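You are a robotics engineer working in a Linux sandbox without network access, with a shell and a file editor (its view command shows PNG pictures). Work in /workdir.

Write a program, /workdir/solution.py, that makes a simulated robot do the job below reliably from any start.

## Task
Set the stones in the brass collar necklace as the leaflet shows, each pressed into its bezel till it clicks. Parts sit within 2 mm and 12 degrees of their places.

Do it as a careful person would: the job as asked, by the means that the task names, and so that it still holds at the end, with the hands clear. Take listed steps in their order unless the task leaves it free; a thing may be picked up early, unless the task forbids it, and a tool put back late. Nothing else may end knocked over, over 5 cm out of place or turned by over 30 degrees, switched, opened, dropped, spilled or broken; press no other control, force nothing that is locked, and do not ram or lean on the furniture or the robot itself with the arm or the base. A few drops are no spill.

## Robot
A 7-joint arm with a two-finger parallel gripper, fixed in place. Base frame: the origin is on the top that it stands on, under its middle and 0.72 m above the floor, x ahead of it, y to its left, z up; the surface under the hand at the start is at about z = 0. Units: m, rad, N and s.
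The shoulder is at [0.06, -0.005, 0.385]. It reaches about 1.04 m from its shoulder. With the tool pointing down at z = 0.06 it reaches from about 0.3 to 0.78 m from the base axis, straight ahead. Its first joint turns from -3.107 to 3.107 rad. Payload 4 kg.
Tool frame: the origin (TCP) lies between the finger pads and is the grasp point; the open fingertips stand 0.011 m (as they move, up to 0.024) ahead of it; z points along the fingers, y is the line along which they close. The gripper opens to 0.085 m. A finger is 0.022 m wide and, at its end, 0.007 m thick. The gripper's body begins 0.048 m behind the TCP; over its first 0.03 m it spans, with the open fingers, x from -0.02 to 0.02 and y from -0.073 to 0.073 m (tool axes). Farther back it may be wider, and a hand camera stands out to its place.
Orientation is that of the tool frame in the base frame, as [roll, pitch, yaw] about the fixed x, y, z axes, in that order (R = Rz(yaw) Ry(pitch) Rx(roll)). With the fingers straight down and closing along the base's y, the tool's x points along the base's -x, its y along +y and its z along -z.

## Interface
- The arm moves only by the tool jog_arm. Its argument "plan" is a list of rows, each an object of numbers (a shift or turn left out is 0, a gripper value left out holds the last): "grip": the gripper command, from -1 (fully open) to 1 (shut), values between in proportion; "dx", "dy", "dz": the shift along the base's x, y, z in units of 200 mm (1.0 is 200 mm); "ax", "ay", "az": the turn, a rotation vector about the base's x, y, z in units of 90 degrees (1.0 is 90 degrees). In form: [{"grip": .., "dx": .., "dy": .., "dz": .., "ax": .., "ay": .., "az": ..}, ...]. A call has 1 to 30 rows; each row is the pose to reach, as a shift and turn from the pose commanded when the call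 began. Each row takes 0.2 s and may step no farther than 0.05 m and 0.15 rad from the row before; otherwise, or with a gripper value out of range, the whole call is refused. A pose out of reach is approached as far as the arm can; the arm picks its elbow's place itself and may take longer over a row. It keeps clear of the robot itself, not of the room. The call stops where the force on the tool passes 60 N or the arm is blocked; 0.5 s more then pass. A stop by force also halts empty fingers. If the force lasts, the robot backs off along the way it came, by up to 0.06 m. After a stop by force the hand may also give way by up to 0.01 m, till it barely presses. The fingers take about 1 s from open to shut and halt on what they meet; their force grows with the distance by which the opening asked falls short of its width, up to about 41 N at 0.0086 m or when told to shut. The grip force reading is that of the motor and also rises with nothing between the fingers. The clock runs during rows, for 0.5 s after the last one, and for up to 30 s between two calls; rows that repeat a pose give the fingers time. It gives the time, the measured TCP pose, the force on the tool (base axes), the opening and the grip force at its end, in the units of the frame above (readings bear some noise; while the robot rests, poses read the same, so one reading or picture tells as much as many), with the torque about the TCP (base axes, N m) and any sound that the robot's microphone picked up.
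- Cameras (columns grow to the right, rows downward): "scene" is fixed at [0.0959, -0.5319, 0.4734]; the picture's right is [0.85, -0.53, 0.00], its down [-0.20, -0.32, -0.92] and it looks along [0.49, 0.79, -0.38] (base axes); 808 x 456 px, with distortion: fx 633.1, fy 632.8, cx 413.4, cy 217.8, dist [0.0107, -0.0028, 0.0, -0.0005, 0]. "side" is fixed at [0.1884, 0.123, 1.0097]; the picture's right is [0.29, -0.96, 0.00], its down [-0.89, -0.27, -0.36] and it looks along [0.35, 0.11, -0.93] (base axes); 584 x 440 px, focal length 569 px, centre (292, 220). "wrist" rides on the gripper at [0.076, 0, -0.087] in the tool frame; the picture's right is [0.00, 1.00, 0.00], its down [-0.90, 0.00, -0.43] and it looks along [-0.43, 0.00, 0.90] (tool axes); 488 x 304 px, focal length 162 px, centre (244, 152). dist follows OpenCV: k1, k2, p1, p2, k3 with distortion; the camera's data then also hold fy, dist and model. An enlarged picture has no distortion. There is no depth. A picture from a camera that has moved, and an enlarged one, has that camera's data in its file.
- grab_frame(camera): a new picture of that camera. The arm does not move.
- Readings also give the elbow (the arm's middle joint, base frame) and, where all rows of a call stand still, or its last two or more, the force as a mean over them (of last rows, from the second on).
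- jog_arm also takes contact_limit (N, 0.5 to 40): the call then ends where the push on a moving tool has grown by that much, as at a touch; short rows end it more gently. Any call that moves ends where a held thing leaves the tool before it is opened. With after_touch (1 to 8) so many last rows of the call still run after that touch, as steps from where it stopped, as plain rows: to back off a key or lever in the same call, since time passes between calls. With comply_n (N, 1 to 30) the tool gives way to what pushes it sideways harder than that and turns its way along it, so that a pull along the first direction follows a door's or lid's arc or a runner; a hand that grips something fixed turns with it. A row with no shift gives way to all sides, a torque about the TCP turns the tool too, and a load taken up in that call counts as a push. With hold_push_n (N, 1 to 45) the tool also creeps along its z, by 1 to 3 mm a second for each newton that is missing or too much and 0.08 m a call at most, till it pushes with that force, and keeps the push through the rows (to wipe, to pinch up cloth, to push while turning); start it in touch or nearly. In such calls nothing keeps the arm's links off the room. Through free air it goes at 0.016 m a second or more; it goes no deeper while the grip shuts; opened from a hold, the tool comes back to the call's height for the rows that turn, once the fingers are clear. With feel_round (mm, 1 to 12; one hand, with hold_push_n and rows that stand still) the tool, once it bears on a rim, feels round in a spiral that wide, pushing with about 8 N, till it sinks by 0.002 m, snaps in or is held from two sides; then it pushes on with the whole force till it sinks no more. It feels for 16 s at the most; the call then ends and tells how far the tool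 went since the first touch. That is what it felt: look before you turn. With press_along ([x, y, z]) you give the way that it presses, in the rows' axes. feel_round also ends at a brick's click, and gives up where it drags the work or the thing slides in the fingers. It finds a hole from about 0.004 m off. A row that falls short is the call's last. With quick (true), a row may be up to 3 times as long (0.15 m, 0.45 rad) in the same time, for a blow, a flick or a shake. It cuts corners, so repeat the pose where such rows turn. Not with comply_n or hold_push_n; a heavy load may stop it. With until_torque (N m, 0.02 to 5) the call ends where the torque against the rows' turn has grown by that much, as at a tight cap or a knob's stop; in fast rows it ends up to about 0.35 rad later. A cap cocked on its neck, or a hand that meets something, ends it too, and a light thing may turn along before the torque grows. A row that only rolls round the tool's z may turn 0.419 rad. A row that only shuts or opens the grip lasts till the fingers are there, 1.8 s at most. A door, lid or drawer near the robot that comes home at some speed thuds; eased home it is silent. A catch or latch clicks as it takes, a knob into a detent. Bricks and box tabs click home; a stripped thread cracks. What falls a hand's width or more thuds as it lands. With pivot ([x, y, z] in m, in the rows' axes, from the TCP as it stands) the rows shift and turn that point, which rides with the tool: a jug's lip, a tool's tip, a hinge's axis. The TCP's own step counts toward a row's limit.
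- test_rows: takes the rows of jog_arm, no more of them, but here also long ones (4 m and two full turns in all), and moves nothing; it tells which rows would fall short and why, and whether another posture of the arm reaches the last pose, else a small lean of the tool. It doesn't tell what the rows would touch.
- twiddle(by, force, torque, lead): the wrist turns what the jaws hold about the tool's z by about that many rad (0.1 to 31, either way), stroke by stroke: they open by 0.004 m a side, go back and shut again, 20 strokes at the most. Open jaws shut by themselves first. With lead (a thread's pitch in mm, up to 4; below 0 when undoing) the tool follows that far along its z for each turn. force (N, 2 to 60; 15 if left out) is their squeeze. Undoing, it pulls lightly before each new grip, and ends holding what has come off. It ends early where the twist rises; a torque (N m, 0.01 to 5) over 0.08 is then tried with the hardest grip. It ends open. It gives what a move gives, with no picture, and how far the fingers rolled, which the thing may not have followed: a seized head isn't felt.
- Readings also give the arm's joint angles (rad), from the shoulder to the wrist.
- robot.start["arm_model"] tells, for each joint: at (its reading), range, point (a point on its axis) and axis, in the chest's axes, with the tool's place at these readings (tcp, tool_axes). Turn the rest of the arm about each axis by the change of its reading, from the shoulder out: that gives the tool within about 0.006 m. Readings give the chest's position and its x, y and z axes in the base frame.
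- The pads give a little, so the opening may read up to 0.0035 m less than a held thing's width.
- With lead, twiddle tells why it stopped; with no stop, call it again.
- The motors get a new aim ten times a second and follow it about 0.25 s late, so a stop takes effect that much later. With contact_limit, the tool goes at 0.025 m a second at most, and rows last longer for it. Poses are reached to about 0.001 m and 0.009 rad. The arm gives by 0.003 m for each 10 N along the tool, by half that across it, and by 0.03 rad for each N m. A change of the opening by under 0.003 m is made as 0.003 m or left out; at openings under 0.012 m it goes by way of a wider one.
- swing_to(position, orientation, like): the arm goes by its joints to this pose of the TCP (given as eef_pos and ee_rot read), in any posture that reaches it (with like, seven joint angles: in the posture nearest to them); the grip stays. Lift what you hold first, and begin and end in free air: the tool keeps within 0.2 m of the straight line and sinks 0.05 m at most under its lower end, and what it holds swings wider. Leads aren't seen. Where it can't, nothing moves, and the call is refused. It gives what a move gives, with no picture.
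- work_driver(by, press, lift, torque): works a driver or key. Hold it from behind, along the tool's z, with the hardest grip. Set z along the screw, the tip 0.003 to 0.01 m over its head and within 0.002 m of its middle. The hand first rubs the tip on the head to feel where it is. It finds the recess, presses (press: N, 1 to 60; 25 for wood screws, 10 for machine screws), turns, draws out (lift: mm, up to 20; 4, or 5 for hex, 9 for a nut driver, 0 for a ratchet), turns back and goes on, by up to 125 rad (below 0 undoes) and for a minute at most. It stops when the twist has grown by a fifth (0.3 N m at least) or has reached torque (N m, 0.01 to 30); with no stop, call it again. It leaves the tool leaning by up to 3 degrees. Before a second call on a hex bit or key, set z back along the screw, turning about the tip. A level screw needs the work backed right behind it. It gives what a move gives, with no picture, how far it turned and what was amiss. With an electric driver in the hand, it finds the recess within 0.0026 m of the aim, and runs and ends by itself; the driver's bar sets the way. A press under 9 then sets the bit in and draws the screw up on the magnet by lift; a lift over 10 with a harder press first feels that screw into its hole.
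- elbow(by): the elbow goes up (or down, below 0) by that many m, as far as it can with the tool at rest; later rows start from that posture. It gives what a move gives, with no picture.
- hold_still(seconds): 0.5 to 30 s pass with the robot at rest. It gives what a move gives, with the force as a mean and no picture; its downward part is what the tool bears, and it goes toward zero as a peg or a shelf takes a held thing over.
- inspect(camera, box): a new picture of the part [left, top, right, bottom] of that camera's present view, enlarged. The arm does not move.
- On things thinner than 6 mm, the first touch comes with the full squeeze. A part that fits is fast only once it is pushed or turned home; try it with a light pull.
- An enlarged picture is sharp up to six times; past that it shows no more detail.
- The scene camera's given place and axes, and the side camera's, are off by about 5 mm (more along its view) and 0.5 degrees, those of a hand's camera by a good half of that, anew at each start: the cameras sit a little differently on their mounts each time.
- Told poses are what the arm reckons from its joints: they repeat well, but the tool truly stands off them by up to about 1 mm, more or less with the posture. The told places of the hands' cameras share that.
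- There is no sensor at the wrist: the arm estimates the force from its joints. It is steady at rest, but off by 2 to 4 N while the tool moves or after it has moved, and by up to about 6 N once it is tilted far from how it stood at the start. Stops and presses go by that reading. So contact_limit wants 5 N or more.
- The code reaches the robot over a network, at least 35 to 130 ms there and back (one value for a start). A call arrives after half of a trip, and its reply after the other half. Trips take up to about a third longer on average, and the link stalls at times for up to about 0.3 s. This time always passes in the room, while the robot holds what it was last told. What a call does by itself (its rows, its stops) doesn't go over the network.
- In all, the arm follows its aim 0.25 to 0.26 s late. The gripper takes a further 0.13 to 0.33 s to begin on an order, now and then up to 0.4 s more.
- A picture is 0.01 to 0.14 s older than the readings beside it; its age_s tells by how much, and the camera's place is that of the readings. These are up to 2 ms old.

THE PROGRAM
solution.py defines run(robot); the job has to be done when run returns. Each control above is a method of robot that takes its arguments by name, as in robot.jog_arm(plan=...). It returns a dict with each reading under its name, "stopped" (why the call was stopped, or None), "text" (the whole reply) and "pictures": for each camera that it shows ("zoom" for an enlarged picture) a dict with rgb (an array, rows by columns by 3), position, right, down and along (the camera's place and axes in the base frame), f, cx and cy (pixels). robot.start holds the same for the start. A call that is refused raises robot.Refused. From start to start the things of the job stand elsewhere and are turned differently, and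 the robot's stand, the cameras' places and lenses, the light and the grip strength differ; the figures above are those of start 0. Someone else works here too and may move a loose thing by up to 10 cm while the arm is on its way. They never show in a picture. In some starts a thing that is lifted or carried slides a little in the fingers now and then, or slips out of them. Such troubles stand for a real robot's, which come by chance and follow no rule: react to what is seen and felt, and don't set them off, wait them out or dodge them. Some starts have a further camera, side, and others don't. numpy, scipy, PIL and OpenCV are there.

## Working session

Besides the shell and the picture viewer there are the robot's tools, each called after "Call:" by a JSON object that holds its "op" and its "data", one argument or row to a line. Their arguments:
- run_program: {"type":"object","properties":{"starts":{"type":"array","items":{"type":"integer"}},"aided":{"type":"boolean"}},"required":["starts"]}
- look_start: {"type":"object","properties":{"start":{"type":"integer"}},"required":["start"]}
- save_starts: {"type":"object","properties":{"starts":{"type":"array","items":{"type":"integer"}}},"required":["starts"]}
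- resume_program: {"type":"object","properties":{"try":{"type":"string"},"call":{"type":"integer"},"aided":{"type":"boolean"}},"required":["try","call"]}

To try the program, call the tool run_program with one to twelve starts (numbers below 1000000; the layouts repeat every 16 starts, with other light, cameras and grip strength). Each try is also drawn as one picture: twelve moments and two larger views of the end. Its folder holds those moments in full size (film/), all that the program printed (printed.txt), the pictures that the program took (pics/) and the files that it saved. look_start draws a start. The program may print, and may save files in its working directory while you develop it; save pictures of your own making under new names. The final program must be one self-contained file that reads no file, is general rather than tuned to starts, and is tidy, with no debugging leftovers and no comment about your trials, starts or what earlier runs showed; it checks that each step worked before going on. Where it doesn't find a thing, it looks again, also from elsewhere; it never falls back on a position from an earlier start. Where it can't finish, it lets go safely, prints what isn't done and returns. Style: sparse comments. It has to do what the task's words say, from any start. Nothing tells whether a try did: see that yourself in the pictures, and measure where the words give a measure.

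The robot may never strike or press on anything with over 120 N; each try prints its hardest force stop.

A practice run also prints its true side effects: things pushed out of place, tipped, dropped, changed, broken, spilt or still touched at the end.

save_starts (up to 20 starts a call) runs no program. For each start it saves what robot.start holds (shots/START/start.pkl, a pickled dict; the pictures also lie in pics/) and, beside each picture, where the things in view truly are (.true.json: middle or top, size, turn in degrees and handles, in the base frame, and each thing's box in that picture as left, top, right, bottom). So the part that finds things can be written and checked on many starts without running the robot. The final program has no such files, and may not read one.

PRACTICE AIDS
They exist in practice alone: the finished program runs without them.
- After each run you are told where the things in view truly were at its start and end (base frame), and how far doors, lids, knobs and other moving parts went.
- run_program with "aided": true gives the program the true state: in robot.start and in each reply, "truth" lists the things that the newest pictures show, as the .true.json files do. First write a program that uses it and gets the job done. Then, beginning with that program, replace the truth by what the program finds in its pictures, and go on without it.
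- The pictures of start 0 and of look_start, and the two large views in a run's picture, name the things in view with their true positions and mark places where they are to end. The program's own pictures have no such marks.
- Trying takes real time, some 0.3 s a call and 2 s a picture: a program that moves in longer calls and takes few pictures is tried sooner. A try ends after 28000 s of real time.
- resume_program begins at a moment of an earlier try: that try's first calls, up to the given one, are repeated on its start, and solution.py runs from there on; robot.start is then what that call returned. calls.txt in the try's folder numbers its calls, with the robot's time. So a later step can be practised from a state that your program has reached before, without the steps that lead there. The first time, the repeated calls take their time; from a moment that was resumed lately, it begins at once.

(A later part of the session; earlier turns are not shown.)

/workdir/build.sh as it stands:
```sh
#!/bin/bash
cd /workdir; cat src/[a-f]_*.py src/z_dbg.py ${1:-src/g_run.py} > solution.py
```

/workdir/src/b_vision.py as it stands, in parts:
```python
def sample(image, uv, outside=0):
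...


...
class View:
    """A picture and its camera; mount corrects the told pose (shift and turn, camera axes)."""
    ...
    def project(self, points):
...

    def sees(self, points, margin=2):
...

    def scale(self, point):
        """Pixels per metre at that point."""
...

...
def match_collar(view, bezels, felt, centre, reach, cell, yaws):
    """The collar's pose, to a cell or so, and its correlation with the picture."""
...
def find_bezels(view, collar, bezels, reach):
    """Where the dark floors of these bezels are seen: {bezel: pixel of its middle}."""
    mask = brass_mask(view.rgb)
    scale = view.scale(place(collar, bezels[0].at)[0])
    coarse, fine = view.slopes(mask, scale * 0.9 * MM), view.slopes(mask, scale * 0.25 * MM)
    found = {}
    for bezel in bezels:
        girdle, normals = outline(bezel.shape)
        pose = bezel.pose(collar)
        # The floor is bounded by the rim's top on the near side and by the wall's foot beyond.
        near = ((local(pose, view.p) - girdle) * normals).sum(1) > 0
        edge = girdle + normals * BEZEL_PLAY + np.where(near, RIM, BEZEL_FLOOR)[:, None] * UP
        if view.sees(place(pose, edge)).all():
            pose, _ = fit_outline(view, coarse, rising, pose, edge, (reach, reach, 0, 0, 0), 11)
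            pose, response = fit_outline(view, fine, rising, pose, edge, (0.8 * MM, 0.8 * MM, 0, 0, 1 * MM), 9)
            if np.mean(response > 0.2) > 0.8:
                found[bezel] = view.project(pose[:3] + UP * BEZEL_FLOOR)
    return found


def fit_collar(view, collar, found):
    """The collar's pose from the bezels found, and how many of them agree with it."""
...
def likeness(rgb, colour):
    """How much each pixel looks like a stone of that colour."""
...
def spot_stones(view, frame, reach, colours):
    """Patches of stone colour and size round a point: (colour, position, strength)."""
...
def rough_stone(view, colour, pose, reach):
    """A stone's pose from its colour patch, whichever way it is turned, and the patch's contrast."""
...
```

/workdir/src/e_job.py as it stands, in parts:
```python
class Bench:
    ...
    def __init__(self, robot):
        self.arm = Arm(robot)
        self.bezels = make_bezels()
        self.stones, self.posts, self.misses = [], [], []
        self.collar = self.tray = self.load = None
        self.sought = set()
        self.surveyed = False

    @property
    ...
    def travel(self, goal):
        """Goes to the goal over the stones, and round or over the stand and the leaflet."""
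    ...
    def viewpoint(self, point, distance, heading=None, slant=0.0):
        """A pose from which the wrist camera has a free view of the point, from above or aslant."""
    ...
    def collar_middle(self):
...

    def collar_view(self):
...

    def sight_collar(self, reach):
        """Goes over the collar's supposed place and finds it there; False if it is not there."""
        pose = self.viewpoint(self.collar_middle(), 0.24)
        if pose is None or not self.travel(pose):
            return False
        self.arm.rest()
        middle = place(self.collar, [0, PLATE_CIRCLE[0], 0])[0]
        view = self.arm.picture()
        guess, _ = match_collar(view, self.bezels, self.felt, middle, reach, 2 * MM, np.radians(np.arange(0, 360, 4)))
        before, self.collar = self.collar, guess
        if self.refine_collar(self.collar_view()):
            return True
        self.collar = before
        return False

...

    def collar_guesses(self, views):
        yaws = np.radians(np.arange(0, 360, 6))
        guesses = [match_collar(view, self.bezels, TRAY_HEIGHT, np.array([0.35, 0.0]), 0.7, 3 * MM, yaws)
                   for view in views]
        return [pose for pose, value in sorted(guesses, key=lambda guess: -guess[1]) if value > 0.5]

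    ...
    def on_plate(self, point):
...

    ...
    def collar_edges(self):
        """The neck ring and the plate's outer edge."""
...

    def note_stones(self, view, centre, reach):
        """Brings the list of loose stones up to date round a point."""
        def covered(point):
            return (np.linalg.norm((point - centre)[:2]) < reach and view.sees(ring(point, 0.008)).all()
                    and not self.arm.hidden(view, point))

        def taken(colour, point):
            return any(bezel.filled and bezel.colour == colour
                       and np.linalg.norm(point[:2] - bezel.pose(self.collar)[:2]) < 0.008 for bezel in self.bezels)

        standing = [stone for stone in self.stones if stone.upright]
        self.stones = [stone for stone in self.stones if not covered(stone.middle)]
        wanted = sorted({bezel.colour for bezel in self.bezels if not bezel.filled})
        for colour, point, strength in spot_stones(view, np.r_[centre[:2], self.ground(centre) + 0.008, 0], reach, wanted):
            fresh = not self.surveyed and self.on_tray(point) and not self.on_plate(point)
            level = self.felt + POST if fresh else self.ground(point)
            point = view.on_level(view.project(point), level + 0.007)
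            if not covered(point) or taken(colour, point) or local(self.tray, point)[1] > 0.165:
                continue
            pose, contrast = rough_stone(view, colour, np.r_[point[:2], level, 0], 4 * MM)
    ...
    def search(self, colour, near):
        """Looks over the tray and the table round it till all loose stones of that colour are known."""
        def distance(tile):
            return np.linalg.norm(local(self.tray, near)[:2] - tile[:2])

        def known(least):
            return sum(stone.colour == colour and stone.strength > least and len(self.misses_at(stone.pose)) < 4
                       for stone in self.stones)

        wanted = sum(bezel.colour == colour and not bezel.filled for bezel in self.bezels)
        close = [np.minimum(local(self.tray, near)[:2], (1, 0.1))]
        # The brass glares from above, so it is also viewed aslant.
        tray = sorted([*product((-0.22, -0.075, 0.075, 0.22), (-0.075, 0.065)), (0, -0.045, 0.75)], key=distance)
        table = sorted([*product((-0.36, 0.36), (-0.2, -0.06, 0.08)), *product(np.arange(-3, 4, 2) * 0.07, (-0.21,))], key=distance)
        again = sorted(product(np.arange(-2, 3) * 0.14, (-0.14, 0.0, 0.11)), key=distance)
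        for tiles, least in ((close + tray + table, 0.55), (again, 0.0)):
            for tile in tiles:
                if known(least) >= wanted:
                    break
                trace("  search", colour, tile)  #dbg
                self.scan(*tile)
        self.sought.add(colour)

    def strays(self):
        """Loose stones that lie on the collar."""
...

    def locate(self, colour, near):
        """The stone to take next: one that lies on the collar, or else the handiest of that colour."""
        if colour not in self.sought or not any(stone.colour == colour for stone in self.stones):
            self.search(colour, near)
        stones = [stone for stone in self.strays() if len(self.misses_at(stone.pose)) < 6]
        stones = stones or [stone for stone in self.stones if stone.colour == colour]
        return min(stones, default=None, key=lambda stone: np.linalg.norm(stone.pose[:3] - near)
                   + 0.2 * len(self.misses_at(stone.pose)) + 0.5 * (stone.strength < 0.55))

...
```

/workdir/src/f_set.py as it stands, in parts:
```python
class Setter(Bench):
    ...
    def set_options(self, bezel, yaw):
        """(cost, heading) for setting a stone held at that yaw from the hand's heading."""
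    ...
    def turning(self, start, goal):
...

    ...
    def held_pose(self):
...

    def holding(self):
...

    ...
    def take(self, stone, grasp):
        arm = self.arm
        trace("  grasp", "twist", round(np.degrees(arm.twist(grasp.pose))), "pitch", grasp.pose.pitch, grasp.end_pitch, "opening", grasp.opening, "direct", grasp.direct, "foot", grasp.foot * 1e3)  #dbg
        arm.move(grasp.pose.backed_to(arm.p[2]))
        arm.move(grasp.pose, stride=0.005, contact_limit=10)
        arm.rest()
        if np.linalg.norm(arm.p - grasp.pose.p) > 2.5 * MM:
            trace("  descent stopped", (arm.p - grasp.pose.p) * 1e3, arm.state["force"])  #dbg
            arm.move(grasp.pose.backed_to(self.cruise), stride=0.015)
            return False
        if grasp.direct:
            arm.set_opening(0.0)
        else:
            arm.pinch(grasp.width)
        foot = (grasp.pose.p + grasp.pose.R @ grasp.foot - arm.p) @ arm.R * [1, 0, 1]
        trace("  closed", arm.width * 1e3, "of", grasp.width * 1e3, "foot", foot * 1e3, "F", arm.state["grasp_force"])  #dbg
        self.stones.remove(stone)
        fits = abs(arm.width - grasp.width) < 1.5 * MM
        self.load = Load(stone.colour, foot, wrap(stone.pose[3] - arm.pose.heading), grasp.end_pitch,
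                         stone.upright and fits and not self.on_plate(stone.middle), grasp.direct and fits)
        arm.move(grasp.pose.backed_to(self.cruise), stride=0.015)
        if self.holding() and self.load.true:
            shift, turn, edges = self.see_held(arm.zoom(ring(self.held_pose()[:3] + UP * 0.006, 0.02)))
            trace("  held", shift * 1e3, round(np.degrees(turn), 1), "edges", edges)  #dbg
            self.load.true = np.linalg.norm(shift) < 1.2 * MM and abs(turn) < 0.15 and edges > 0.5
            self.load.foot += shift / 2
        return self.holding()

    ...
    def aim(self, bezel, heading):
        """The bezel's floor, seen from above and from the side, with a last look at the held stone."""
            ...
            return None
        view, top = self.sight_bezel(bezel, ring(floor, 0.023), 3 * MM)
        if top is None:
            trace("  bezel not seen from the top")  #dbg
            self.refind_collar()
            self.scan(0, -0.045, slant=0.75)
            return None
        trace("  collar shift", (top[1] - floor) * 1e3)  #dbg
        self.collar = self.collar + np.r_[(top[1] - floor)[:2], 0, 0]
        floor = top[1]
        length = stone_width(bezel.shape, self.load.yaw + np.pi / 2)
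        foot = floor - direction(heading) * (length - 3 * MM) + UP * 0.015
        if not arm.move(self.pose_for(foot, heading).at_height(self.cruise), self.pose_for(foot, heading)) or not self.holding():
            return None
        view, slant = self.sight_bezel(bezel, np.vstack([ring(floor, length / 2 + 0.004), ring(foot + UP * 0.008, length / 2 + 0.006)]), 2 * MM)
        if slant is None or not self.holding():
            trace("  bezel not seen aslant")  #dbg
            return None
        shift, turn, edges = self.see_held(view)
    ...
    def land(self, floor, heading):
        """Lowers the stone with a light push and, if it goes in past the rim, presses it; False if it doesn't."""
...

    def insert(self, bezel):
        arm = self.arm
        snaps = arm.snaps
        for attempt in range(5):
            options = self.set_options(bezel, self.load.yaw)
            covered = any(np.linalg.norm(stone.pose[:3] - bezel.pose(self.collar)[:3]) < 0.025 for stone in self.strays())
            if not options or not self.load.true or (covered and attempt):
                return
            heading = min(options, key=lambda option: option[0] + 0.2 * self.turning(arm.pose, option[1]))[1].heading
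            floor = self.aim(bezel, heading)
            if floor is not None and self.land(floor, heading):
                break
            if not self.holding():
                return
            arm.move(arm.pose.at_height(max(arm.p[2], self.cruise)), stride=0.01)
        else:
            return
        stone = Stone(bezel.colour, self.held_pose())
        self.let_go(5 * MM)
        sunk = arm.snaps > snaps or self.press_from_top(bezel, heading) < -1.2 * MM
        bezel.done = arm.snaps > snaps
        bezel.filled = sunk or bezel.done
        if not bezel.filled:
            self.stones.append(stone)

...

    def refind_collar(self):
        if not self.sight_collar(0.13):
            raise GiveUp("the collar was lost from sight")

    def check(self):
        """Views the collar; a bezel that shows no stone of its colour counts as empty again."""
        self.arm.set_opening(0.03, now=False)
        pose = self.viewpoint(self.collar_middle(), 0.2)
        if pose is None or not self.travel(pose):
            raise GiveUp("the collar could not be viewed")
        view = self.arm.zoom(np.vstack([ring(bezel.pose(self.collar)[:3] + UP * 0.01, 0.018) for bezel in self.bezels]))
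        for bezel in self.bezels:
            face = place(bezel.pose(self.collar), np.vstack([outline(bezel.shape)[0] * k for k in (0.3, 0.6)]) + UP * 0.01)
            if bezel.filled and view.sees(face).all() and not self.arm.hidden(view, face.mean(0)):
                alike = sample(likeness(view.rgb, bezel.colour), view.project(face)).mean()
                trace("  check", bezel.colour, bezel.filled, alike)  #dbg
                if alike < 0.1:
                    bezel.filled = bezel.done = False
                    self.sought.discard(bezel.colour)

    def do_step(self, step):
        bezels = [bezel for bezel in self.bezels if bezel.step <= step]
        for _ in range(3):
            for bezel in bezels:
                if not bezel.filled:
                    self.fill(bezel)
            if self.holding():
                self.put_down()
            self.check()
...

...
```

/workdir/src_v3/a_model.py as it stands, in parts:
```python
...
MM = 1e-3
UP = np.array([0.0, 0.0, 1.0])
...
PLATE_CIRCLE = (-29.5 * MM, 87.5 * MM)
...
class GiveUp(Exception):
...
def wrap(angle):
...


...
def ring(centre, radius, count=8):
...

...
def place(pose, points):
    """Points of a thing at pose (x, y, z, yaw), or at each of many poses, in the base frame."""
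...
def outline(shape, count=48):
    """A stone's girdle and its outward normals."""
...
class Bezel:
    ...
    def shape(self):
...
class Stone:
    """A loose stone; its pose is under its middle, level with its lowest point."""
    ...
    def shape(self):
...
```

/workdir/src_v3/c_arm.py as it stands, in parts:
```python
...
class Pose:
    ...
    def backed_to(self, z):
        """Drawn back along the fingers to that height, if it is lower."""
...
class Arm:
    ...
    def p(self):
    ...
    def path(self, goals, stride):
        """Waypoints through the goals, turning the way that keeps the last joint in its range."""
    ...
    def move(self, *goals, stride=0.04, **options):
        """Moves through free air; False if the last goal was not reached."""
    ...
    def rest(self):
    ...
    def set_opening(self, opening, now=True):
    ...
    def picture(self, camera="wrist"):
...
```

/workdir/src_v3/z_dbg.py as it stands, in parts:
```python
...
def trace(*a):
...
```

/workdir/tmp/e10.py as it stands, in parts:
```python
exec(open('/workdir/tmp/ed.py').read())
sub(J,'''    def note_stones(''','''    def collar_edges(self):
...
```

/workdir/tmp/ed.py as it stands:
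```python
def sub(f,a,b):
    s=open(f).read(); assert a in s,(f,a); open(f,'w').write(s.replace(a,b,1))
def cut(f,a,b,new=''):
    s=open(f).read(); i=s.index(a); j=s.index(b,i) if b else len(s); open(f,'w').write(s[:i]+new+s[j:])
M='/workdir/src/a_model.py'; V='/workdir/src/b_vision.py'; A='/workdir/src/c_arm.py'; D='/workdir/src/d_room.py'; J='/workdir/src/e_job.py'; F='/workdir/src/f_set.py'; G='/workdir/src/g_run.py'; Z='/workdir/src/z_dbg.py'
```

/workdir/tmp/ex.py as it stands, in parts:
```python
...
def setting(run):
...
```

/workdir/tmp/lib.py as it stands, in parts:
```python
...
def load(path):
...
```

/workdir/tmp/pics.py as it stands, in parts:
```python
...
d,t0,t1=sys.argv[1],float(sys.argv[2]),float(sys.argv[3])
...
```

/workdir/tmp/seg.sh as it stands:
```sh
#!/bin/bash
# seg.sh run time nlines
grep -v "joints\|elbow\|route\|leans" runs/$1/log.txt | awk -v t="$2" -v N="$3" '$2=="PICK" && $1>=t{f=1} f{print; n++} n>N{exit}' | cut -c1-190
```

View /workdir/tmp/g.png

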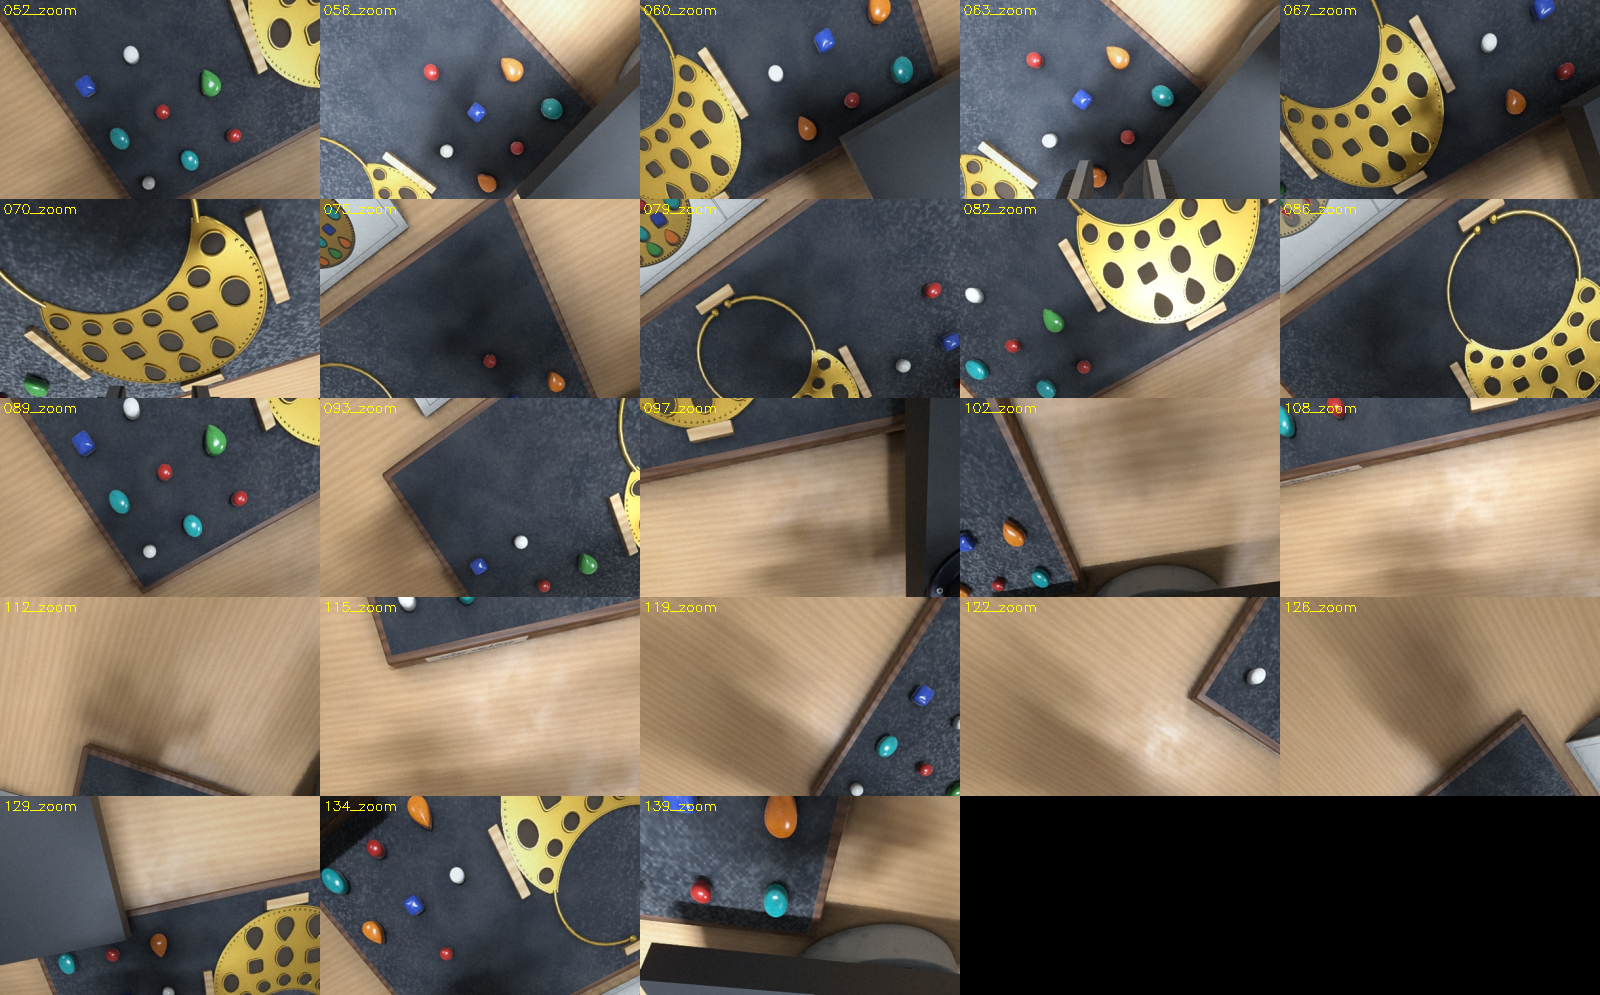

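```bash
cd /workdir/tmp; cat > t1.py <<'EOF'
exec(open('/workdir/tmp/ex.py').read().split("if __name__")[0])
LAY=[('blue',-255,18),('green',-144,-43),('red',-200,-43),('red',-144,-103),('teal',-255,-43),('teal',-200,-103),('white',-200,18),('white',-255,-103),('blue',200,-43),('orange',256,-43),('orange',144,-103),('red',200,18),('red',200,-103),('teal',256,-103),('white',144,-43)]
tot={};
for run in sorted(glob.glob('/workdir/runs/03[01]_*')):
    mount,collar=setting(run)
    t0=float(re.search(r'^(\d+) PICK',open(run+'/log.txt').read(),re.M)[1])
    calls=[l.split() for l in open(run+'/calls.txt') if re.search('inspect|grab',l)]
    fs=sorted([f for f in glob.glob(run+'/pics/*.png') if not os.path.basename(f).startswith('000')],key=lambda f:int(os.path.basename(f).split('_')[0]))
    for c,f in zip(calls,fs):
        if float(c[1])>t0+0.6 or 'zoom' not in f: continue
        v=View(load(f),mount)
        if v.p[2]<0.22: continue
        for col,x,y in LAY:
            m=place(collar,[x/1e3,y/1e3,0.0118])[0]
            if not v.sees(ring(m,0.014)).all() or np.linalg.norm((m-v.p)[:2])>0.17: continue
            sp=[s for c_,p,s in spot_stones(v,np.r_[m,0],0.008,[col])]
            s=max(sp,default=0); con=rough_stone(v,col,np.r_[m[:2],m[2]-0.008,0],0.004)[1] if s<0.9 else 1
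            ok=(con>0.22 and s>0.76) if col=='white' else (con>0.35 and s>0.55)
            tot.setdefault(col,[]).append(ok)
            if not ok:
                hsv=cv2.cvtColor(cv2.GaussianBlur(v.rgb,(0,0),0.7),cv2.COLOR_RGB2HSV)
                print(run[-11:],os.path.basename(f),col,x,y,round(s,2),round(con,2),np.median(sample(hsv,v.project(np.vstack([ring(m,0.002),ring(m,0.004)]))),0),v.project(m).round())
print({c:(len(t),len(t)-sum(t)) for c,t in tot.items()})
EOF
python3 t1.py
```

```text
030_start40 090_zoom.png orange 256 -43 0.53 0.54 [ 39.91   0.34 227.27] [241.  88.]
031_start40 056_zoom.png orange 256 -43 0.42 0.53 [ 42.01   0.27 242.15] [292. 106.]
031_start40 063_zoom.png orange 256 -43 0.41 0.44 [ 43.03   0.29 240.71] [240.  88.]
031_start72 052_zoom.png white -255 -103 0.75 0.38 [ 33.7    0.18 105.93] [227. 282.]
{'blue': (70, 0), 'green': (39, 0), 'red': (150, 0), 'teal': (95, 0), 'white': (106, 1), 'orange': (78, 3)}
```

```bash
cd /workdir; cat > tmp/e1.py <<'EOF'
exec(open('/workdir/tmp/ed.py').read())
# collar tracking
sub(J,"        self.surveyed = False\n","        self.surveyed = self.jostled = False\n")
cut(J,"    def sight_collar(self, reach):","    def collar_guesses",'''    def sight_collar(self, reach, slant=0.0):
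        """Goes over the collar's supposed place and finds it there; False if it is not there."""
        pose = self.viewpoint(self.collar_middle(), 0.24, slant=slant)
        if pose is None or not self.travel(pose):
            return False
        self.arm.rest()
        middle = place(self.collar, [0, PLATE_CIRCLE[0], 0])[0]
        view = self.arm.picture()
        guess, _ = match_collar(view, self.bezels, self.felt, middle, reach, 2 * MM, np.radians(np.arange(0, 360, 4)))
        before, self.collar = self.collar, guess
        if self.refine_collar(self.collar_view()) is not None:
            return True
        self.collar = before
        return False

    def refind_collar(self):
        """The collar has play in its jig, so it is found anew when it may have been pushed."""
        if not any(self.sight_collar(0.13, slant) for slant in (0.0, 0.3, 0.6)):
            raise GiveUp("the collar was lost from sight")
        self.jostled = False

    def refine_collar(self, view):
        """Fits the collar to a close view; gives the empty bezels that were found, or None."""
        middle = place(self.collar, [0, PLATE_CIRCLE[0], 0])[0]
        yaws = self.collar[3] + np.radians(np.arange(-6, 6.1, 1))
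        guess, value = match_collar(view, self.bezels, self.felt, middle, 0.012, 1 * MM, yaws)
        empty = [bezel for bezel in self.bezels if not bezel.filled]
        found = find_bezels(view, guess, empty, 3 * MM)
        trace("refine", value, len(found), guess, np.degrees(wrap(guess[3] - self.tray[3])))  #dbg
        if value < 0.55 or len(found) < 0.4 * (len(empty) - 2):
            return None
        self.collar = fit_collar(view, guess, found)[0] if found else guess
        return found

''')
cut(F,"    def refind_collar(self):","    def do_step",'''    def check(self):
        """Views the collar; a bezel that shows its bare floor in place of its stone counts as empty again."""
        self.arm.set_opening(0.03, now=False)
        self.refind_collar()
        view = self.collar_view()
        for bezel in self.bezels:
            face = place(bezel.pose(self.collar), np.vstack([outline(bezel.shape)[0] * k for k in (0.3, 0.6)]) + UP * 0.01)
            alike = sample(likeness(view.rgb, bezel.colour), view.project(face)).mean()
            if bezel.filled: trace("  check", bezel.colour, bezel.filled, alike, len(find_bezels(view, self.collar, [bezel], 2 * MM)))  #dbg
            if bezel.filled and alike < 0.15 and find_bezels(view, self.collar, [bezel], 2 * MM):
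                bezel.filled = bezel.done = False
                self.sought.discard(bezel.colour)

''')
sub(V,"scale = view.scale(place(collar, bezels[0].at)[0])","scale = view.scale(place(collar, [0, -0.045, 0])[0])")
sub(J,'''        if colour not in self.sought or not any''','''        if self.jostled:
            self.refind_collar()
        if colour not in self.sought or not any''')
sub(F,'''        self.collar = self.collar + np.r_[(top[1] - floor)[:2], 0, 0]
''','''        self.collar = self.collar + np.r_[(top[1] - floor)[:2], 0, 0]
        self.jostled |= np.linalg.norm(top[1] - floor) > 1.5 * MM
''')
sub(F,'''        arm.move(grasp.pose.backed_to(arm.p[2]))
''','''        self.jostled |= np.linalg.norm(self.collar_edges() - stone.middle, axis=1).min() < 0.02 or self.on_plate(stone.middle)
        arm.move(grasp.pose.backed_to(arm.p[2]))
''')
cut(F,"    def insert(self, bezel):","        stone = Stone(bezel.colour, self.held_pose())",'''    def insert(self, bezel):
        """Sets the held stone. One that doesn't go in stays in the hand, to be put down and taken anew."""
        arm = self.arm
        snaps = arm.snaps
        for _ in range(3):
            options = self.set_options(bezel, self.load.yaw)
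            if not options:
                return
            heading = min(options, key=lambda option: option[0] + 0.2 * self.turning(arm.pose, option[1]))[1].heading
            floor = self.aim(bezel, heading)
            if floor is not None:
                break
            seat = bezel.pose(self.collar)[:3]
            covered = any(np.linalg.norm(stone.pose[:3] - seat) < 0.025 for stone in self.strays())
            if covered or not self.holding() or not self.load.true:
                return
        else:
            return
        if not self.land(floor, heading):
            trace("  LANDING FAILED")  #dbg
            self.jostled = True
            return
''')
# stones
sub(J,'''        def covered(point):
            return (np.linalg.norm((point - centre)[:2]) < reach and view.sees''','''        def covered(point, margin=0.0):
            return (np.linalg.norm((point - centre)[:2]) < reach - margin and view.sees''')
sub(J,"if not covered(stone.middle)]","if not covered(stone.middle, 0.2 * reach)]")
sub(J,"bezel.pose(self.collar)[:2]) < 0.008 for","bezel.pose(self.collar)[:2]) < 0.012 for")
sub(J,'''        # The brass glares from above, so it is also viewed aslant.
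        tray = sorted([*product((-0.22, -0.075, 0.075, 0.22), (-0.075, 0.065)), (0, -0.045, 0.75)], key=distance)
''','''        # Brass and stones may glare from above, so they are also viewed aslant.
        aslant = [(x, -0.045, 0.7) for x in (-0.2, 0, 0.2)]
        tray = sorted([*product((-0.22, -0.075, 0.075, 0.22), (-0.075, 0.065)), *aslant], key=distance)
''')
EOF
python3 tmp/e1.py; ./build.sh; python3 -c "import solution"; sed -n '/def insert/,/def fill/p' src/f_set.py
```

```text
    def insert(self, bezel):
        """Sets the held stone. One that doesn't go in stays in the hand, to be put down and taken anew."""
        arm = self.arm
        snaps = arm.snaps
        for _ in range(3):
            options = self.set_options(bezel, self.load.yaw)
            if not options:
                return
            heading = min(options, key=lambda option: option[0] + 0.2 * self.turning(arm.pose, option[1]))[1].heading
            floor = self.aim(bezel, heading)
            if floor is not None:
                break
            seat = bezel.pose(self.collar)[:3]
            covered = any(np.linalg.norm(stone.pose[:3] - seat) < 0.025 for stone in self.strays())
            if covered or not self.holding() or not self.load.true:
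                return
        else:
            return
        if not self.land(floor, heading):
            trace("  LANDING FAILED")  #dbg
            self.jostled = True
            return
        stone = Stone(bezel.colour, self.held_pose())
        self.let_go(5 * MM)
        sunk = arm.snaps > snaps or self.press_from_top(bezel, heading) < -1.2 * MM
        bezel.done = arm.snaps > snaps
        bezel.filled = sunk or bezel.done
        if not bezel.filled:
            self.stones.append(stone)

    def fill(self, bezel):
```

```bash
cd /workdir; cat > tmp/e1.py <<'EOF'
exec(open('/workdir/tmp/ed.py').read())
sub(F,'''            self.jostled = True
            return
''','''            self.jostled = True
            arm.move(arm.pose.backed_to(self.cruise), stride=0.01)
            return
''')
EOF
python3 tmp/e1.py; ./build.sh; tmp/seg.sh 031_start45 442 42 | tail -32; python3 tmp/pics.py runs/031_start45 478 560 4 400; tail -3 runs/031_start45/calls.txt
```

```text
  held [-0.   -0.14 -0.  ] -1.0 edges 0.9821
  collar shift [ 0.26 -0.18 -0.  ]
  aim [ 0.04  0.04 -0.1 ] miss 0.0547 held [-0.2   0.02  0.  ] 0.2 edges 0.9643
   settle 0 [ 0.1  -0.27 -0.08] [0. 0. 0.]
   land [-0.15  0.29  3.28] F [-0.1  0.5 -0.2]
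   land [-0.01  0.04  2.98] F [-1.4 -0.2  4.3]
   press 30.9 [-2.6, -0.7, 8.7] 9 [-0.31  0.   -3.88]
   press 30.9 [-2.6, -1.1, 12.2] 9 [-0.7  -0.1  -5.88]
   press 30.8 [-3.7, -1.7, 16.2] 9 [-1.09 -0.27 -7.78]
   press 30.8 [-3.7, -0.6, 19.8] 9 [-1.65 -0.42 -9.78]
   press 30.7 [-4.9, -1.1, 23.7] 9 [ -2.3   -0.51 -11.68]
   press 30.6 [-4.2, -1.3, 25.1] 9 [ -2.9   -0.78 -13.58]
   press 29.9 [-4.5, -2.1, 28.6] 9 [ -3.63  -0.97 -14.88]
  top press from [-0.06  0.21  0.6 ]
   press 37.7 [0.1, 0.8, 4.6] 9 [ 0.08 -0.07 -2.5 ]
   press 37.6 [-1.3, 0.2, 8.9] 9 [-0.1   0.05 -4.4 ]
   press 37.6 [-1.3, -0.1, 12.5] 9 [-0.3   0.08 -6.4 ]
   press 37.5 [-2.4, -0.6, 16.6] 9 [-0.59  0.06 -8.3 ]
   press 37.5 [-3.5, -1.2, 20.7] 9 [ -1.05  -0.03 -10.3 ]
   press 37.5 [-3.2, -1.4, 24.2] 9 [ -1.48  -0.21 -12.3 ]
   press 36.9 [-3.7, -0.8, 27.5] 9 [ -2.16   0.08 -13.7 ]
   press 36.1 [-4.6, -0.8, 30.5] 10 [ -2.01  -0.74 -14.9 ]
  DONE
521 PICK blue [ 34.5 -53.9] attempt 0
  top [199.33 -42.31   3.8 ] -179.5 edges 1.0 True
  slant [-0.15 -0.16 -0.01] z 3.7905 miss 0.2174 yaw -0.1222 edges 1.0 con 0.847
  grasp twist -49 pitch 0.0 0.0 opening 0.026 direct True foot [ 0.   0.  28.2]
  closed 16.1 of 16.0 foot [ 0.04 -0.   28.7 ] F 31.8
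  held [-0.33 -0.11  0.  ] -0.3 edges 1.0
  collar shift [-0.18 -0.18 -0.  ]
  aim [ 0.21  0.16 -0.95] miss 0.2607 held [-0.58 -0.07  0.  ] -0.5 edges 0.9821
   settle 0 [0.23 0.35 0.21] [0. 0. 0.]
106 106 [('394', '479.4', '439_zoom.png'), ('397', '483.0', '442_zoom.png'), ('400', '485.5', '445_zoom.png'), ('431', '524.7', '477_zoom.png'), ('434', '528.7', '480_zoom.png'), ('441', '536.0', '488_zoom.png'), ('444', '540.0', '491_zoom.png'), ('447', '542.5', '494_zoom.png')]
640 784.7 s jog_arm
641 786.8 s elbow
642 788.4 s jog_arm
```

View /workdir/tmp/g.png

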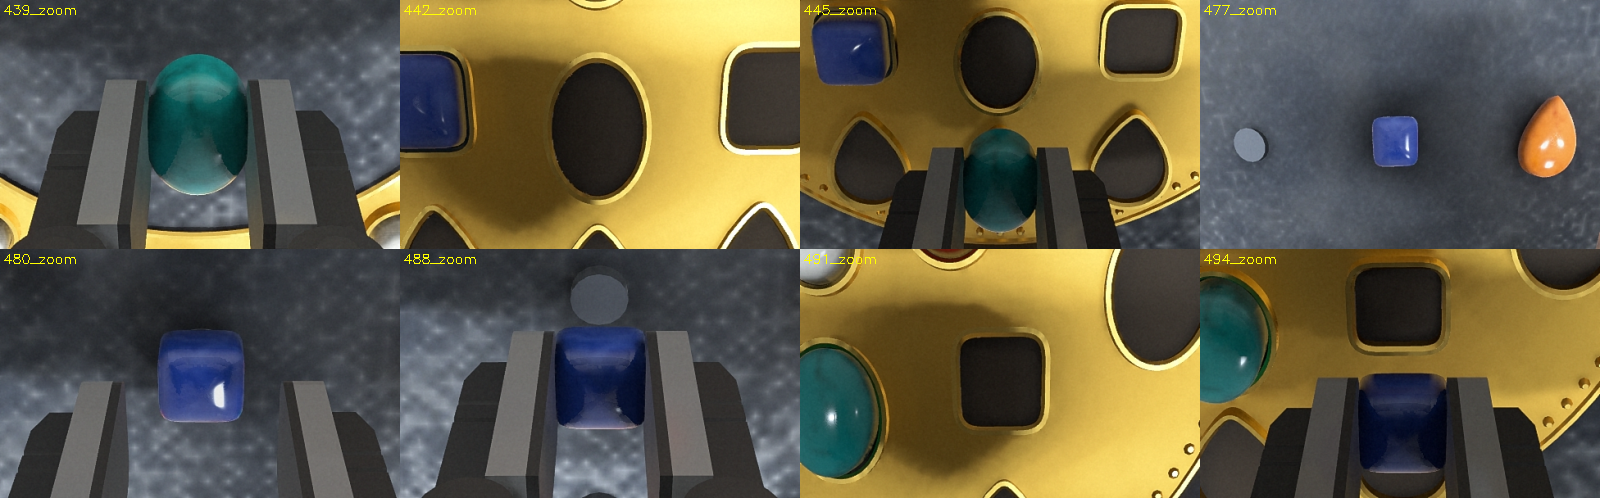

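```bash
cd /workdir; cat > tmp/press.py <<'EOF'
import re,glob,sys,numpy as np
np.set_printoptions(precision=1,suppress=True,linewidth=200)
for f in sorted(sum([glob.glob(a+'/log.txt') for a in sys.argv[1:]],[])):
    out=[]; P=[]; top=False; G=[]
    for l in open(f):
        if ' PICK ' in l: col=l.split()[2]; P=[]; top=False
        m=re.match(r'  closed .* F (\S+)',l)
        if m: g=float(m[1])
        if 'top press' in l: top=True
        m=re.match(r'   press (\S+) \[(.*?)\] (\d+) \[(.*?)\]',l)
        if m: P.append((np.array(m[2].split(','),float),np.array(m[4].split(),float)))
        if 'DONE' in l and P:
            F,off=P[-1]; G.append(g)
            out.append('%s%s%d/%d'%(col[0],'T'*top,F[2],np.hypot(*F[:2])))
    print(f[5:-8],'grip %d'%np.median(G),' '.join(out))
EOF
python3 tmp/press.py runs/030* runs/031*
```

```text
030_start32 grip 29 r19/3 w17/4 r15/3 w16/4 r19/2 w14/3 r14/2 t17/4 b14/3 t18/4 b16/4 t18/3 o15/3 g17/3 o17/2
030_start33 grip 24 rT13/2 wT13/2 rT14/3 wT15/2 rT16/1 wT12/1 rT14/3 t15/3 bT16/3 t15/1 bT16/3 t15/1 o12/2 g14/2 o14/1
030_start34 grip 43 r16/2 w24/5 r19/5 w13/3 r19/4 w17/3 r17/3 t23/4 b17/3 t15/2 b16/3 t15/3 o16/5 g17/3 o16/3
030_start35 grip 41 r17/3 w18/3 r17/3 w13/2 r14/2 w19/2 r13/2 t17/4 b17/2 t14/3 b14/1 t16/1 o21/3 g15/1 o14/2
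030_start36 grip 31 r20/3 w18/2 r19/4 w14/2 r16/3 w14/2 r18/2 t19/5 b15/2 t18/3 b20/3 t18/4 o15/3 g15/2 o14/2
030_start37 grip 24 r15/3 w15/1 r13/2 w13/2 r14/1 w14/1 r16/2 t16/3 b17/2 t16/2 b14/1 t16/1 o11/1 g14/2 o15/1
030_start38 grip 42 r18/3 w17/3 r16/3 w13/1 r14/2 w15/2 r17/2 t18/3 b18/2 t14/1 b13/1 t16/2 o16/2 g16/1
030_start39 grip 39 r15/3 w16/4 r16/4 w15/4 r18/2 w17/3 r17/3 t19/4 b18/3 t19/3 b16/2 t13/2 o16/4 g16/2 o16/2
030_start40 grip 44 r17/3 w14/3 r18/4 w12/2 r15/2 w14/1
030_start41 grip 23 rT13/1 wT14/2 rT14/2 wT13/1 rT13/2 wT11/2 rT16/2 tT17/4 b14/3 t16/3 bT14/1 t14/1 o14/3 g12/3 o14/3
030_start42 grip 42 r15/4 w16/4 r17/3 w18/3 r12/2 w18/3 r16/2 t16/3 b17/3 t17/3 b20/3 t17/2 o19/4 g18/2 o18/2
030_start43 grip 36 r14/3 w13/4 r16/5 w19/2 r17/3 w17/2 r15/2 t21/5 b15/2 t18/3 b17/4 t19/4 o13/3 g20/3 o13/3
031_start35 grip 41 r20/4 w15/3 r16/2 w13/2 r14/1 w16/2 r19/2 t15/1 b21/4 t22/3 b16/2 t15/2 o19/3 g14/3 o16/2
031_start38 grip 42 r13/1 w17/3 r13/2 w14/1 r16/2 w14/2 r15/1 t17/2 b18/3 t15/2 b13/1 t16/2 o19/2 g14/1 o15/1
031_start40 grip 44 r16/4 w15/4 r19/3 w16/3 r15/3 w15/2 r17/1 t19/3 b19/4 t17/2 b20/2 t16/1
031_start44 grip 32 r15/3 w18/2 r16/3 w17/3 r10/0 w15/1 r16/1 t15/2 b17/2 t18/2 b14/2 t14/1 o13/1 g16/2 o14/2
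031_start45 grip 32 r18/4 w18/4 r15/3 w16/3 r15/2 w14/3 r17/3 t17/4 b17/3 tT30/4 b18/2 t17/3 o20/4 g16/3 o12/4
031_start46 grip 35 r16/4 w16/4 r15/3 w15/3 r16/3 w15/3 r13/2 t16/4 b19/4 t17/4 b16/2 t19/3 o15/4 g17/3 o14/3
031_start47 grip 26 rT12/3 wT14/3 rT15/1 wT14/2 rT16/3 wT15/2 rT16/4 t15/2 b16/3 tT15/3 b16/2 tT17/2 o12/3 g12/3 o12/1
031_start51 grip 22 r17/3 w15/2 r13/1 w13/1 r15/2 w15/1 r15/2 t17/2 bT15/2 t15/2 b16/2 t14/0 o14/2 g14/4 o15/2
031_start54 grip 43 r16/3 w14/2 r15/2 w17/1 r16/2 w15/2 r14/2 t17/3 b18/2 t14/1 b12/2 t17/2 o18/3 g15/2 o15/1
031_start56 grip 23 rT14/1 wT14/2 rT15/1 wT12/1 rT17/2 wT10/2 rT12/1 t16/3 b15/3 t13/1 b13/1 t16/2 o15/2 g14/2 o15/1
031_start67 grip 41 r15/5 w19/3 r18/3 w12/1 r15/1 w15/1 r15/2 t16/3 b20/3 t18/3 b16/2 t11/1 o18/4 g15/2 o13/1
031_start72 grip 23 rT14/3 wT14/2 rT15/3 wT18/3 rT11/2 wT17/1 rT13/0 tT18/2 b17/3 tT18/2 b13/0 tT18/1 o12/2 g12/1 o15/2
```

```bash
cd /workdir; tmp/seg.sh 031_start47 660 5; tmp/seg.sh 031_start51 701 5; tmp/seg.sh 031_start67 291 9; tmp/seg.sh 031_start72 810 9; tmp/seg.sh 031_start46 575 5; for a in "47 660 668" "51 701 709" "67 291 316" "72 810 830"; do set -- $a; python3 tmp/pics.py runs/031_start$1 $2 $3 6 260; cp tmp/g.png tmp/g$1.png; done; python3 -c "
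import cv2,numpy as np
I=[cv2.imread('/workdir/tmp/g%d.png'%k) for k in (47,51,67,72)]
W=max(i.shape[1] for i in I)
cv2.imwrite('/workdir/tmp/g.png',np.vstack([cv2.copyMakeBorder(i,0,0,0,W-i.shape[1],0) for i in I]))"
```

```text
660 PICK blue [ 34.5 -53.9] attempt 0
  gone from the top view
  search blue [ 0.2  -0.04]
672 PICK blue [ 34.5 -53.9] attempt 1
      > out of reach, approached as far as the arm can: row 1
  top [250.37  26.39   0.  ] 168.4 edges 1.0 False
701 PICK green [  0.  -92.2] attempt 0
  gone from the top view
706 PICK green [  0.  -92.2] attempt 1
  top [-177.04   42.26    0.  ] 19.0 edges 1.0 False
  examined 4 cost 0.1512 tilt 1.4324 level 0.0 edges 1.0 at [-177.03   42.27    0.  ]
  slant [ 0.07 -0.21  0.57] z 0.5656 miss 0.2164 yaw -0.4584 edges 1.0 con 0.9249
291 PICK red [66.2  4.2] attempt 0
  top [ 199.77 -102.82    3.8 ] 89.9 edges 1.0 True
      > out of reach, approached as far as the arm can: row 1
  top [ 199.7  -102.71    3.8 ] 89.9 edges 1.0 True
  gone from the slant view 0.0
307 PICK red [66.2  4.2] attempt 1
  gone from the top view
  search red [ 0.2 -0.1]
314 PICK red [66.2  4.2] attempt 2
  top [154.28 -51.37   0.  ] 89.9 edges 1.0 False
810 PICK teal [ 65.7 -38.1] attempt 0
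  top [ 255.05 -100.94    3.8 ] 177.8 edges 1.0 True
  gone from the slant view 0.0
822 PICK teal [ 65.7 -38.1] attempt 1
  gone from the top view
  search teal [ 0.26 -0.1 ]
834 PICK teal [ 65.7 -38.1] attempt 2
  top [203.11 -84.97   0.  ] -163.7 edges 1.0 False
      > out of reach, approached as far as the arm can: row 1
  examined 4 cost 0.2147 tilt 0.0 level 0.0 edges 1.0 at [203.11 -84.96   0.  ]
575 PICK teal [ 65.7 -38.1] attempt 0
  top [ 254.44 -102.58    3.8 ] -179.9 edges 1.0 True
      > out of reach, approached as far as the arm can: row 1
  slant [0.33 0.33 1.89] z 5.6936 miss 0.4808 yaw -1.3216 edges 0.9821 con 0.7916
600 PICK teal [ 65.7 -38.1] attempt 1
      > out of reach, approached as far as the arm can: row 1
112 112 []
110 110 [('562', '704.5', '613_zoom.png'), ('564', '705.8', '615_zoom.png'), ('567', '708.4', '618_zoom.png')]
112 112 [('241', '295.6', '277_zoom.png'), ('245', '303.0', '281_zoom.png'), ('248', '306.9', '284_zoom.png'), ('251', '309.8', '287_zoom.png'), ('253', '311.1', '290_zoom.png'), ('256', '314.0', '293_zoom.png')]
153 153 [('704', '815.4', '757_zoom.png'), ('707', '822.4', '761_zoom.png')]Traceback (most recent call last):
  File "/workdir/tmp/grid.py", line 14, in <module>
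    grid(sys.argv[4:],int(sys.argv[2]),int(sys.argv[3]),sys.argv[1])
    ~~~~^^^^^^^^^^^^^^^^^^^^^^^^^^^^^^^^^^^^^^^^^^^^^^^^^^^^^^^^^^^^
  File "/workdir/tmp/grid.py", line 9, in grid
    h=max(i.shape[0] for i in I)
ValueError: max() iterable argument is empty
```

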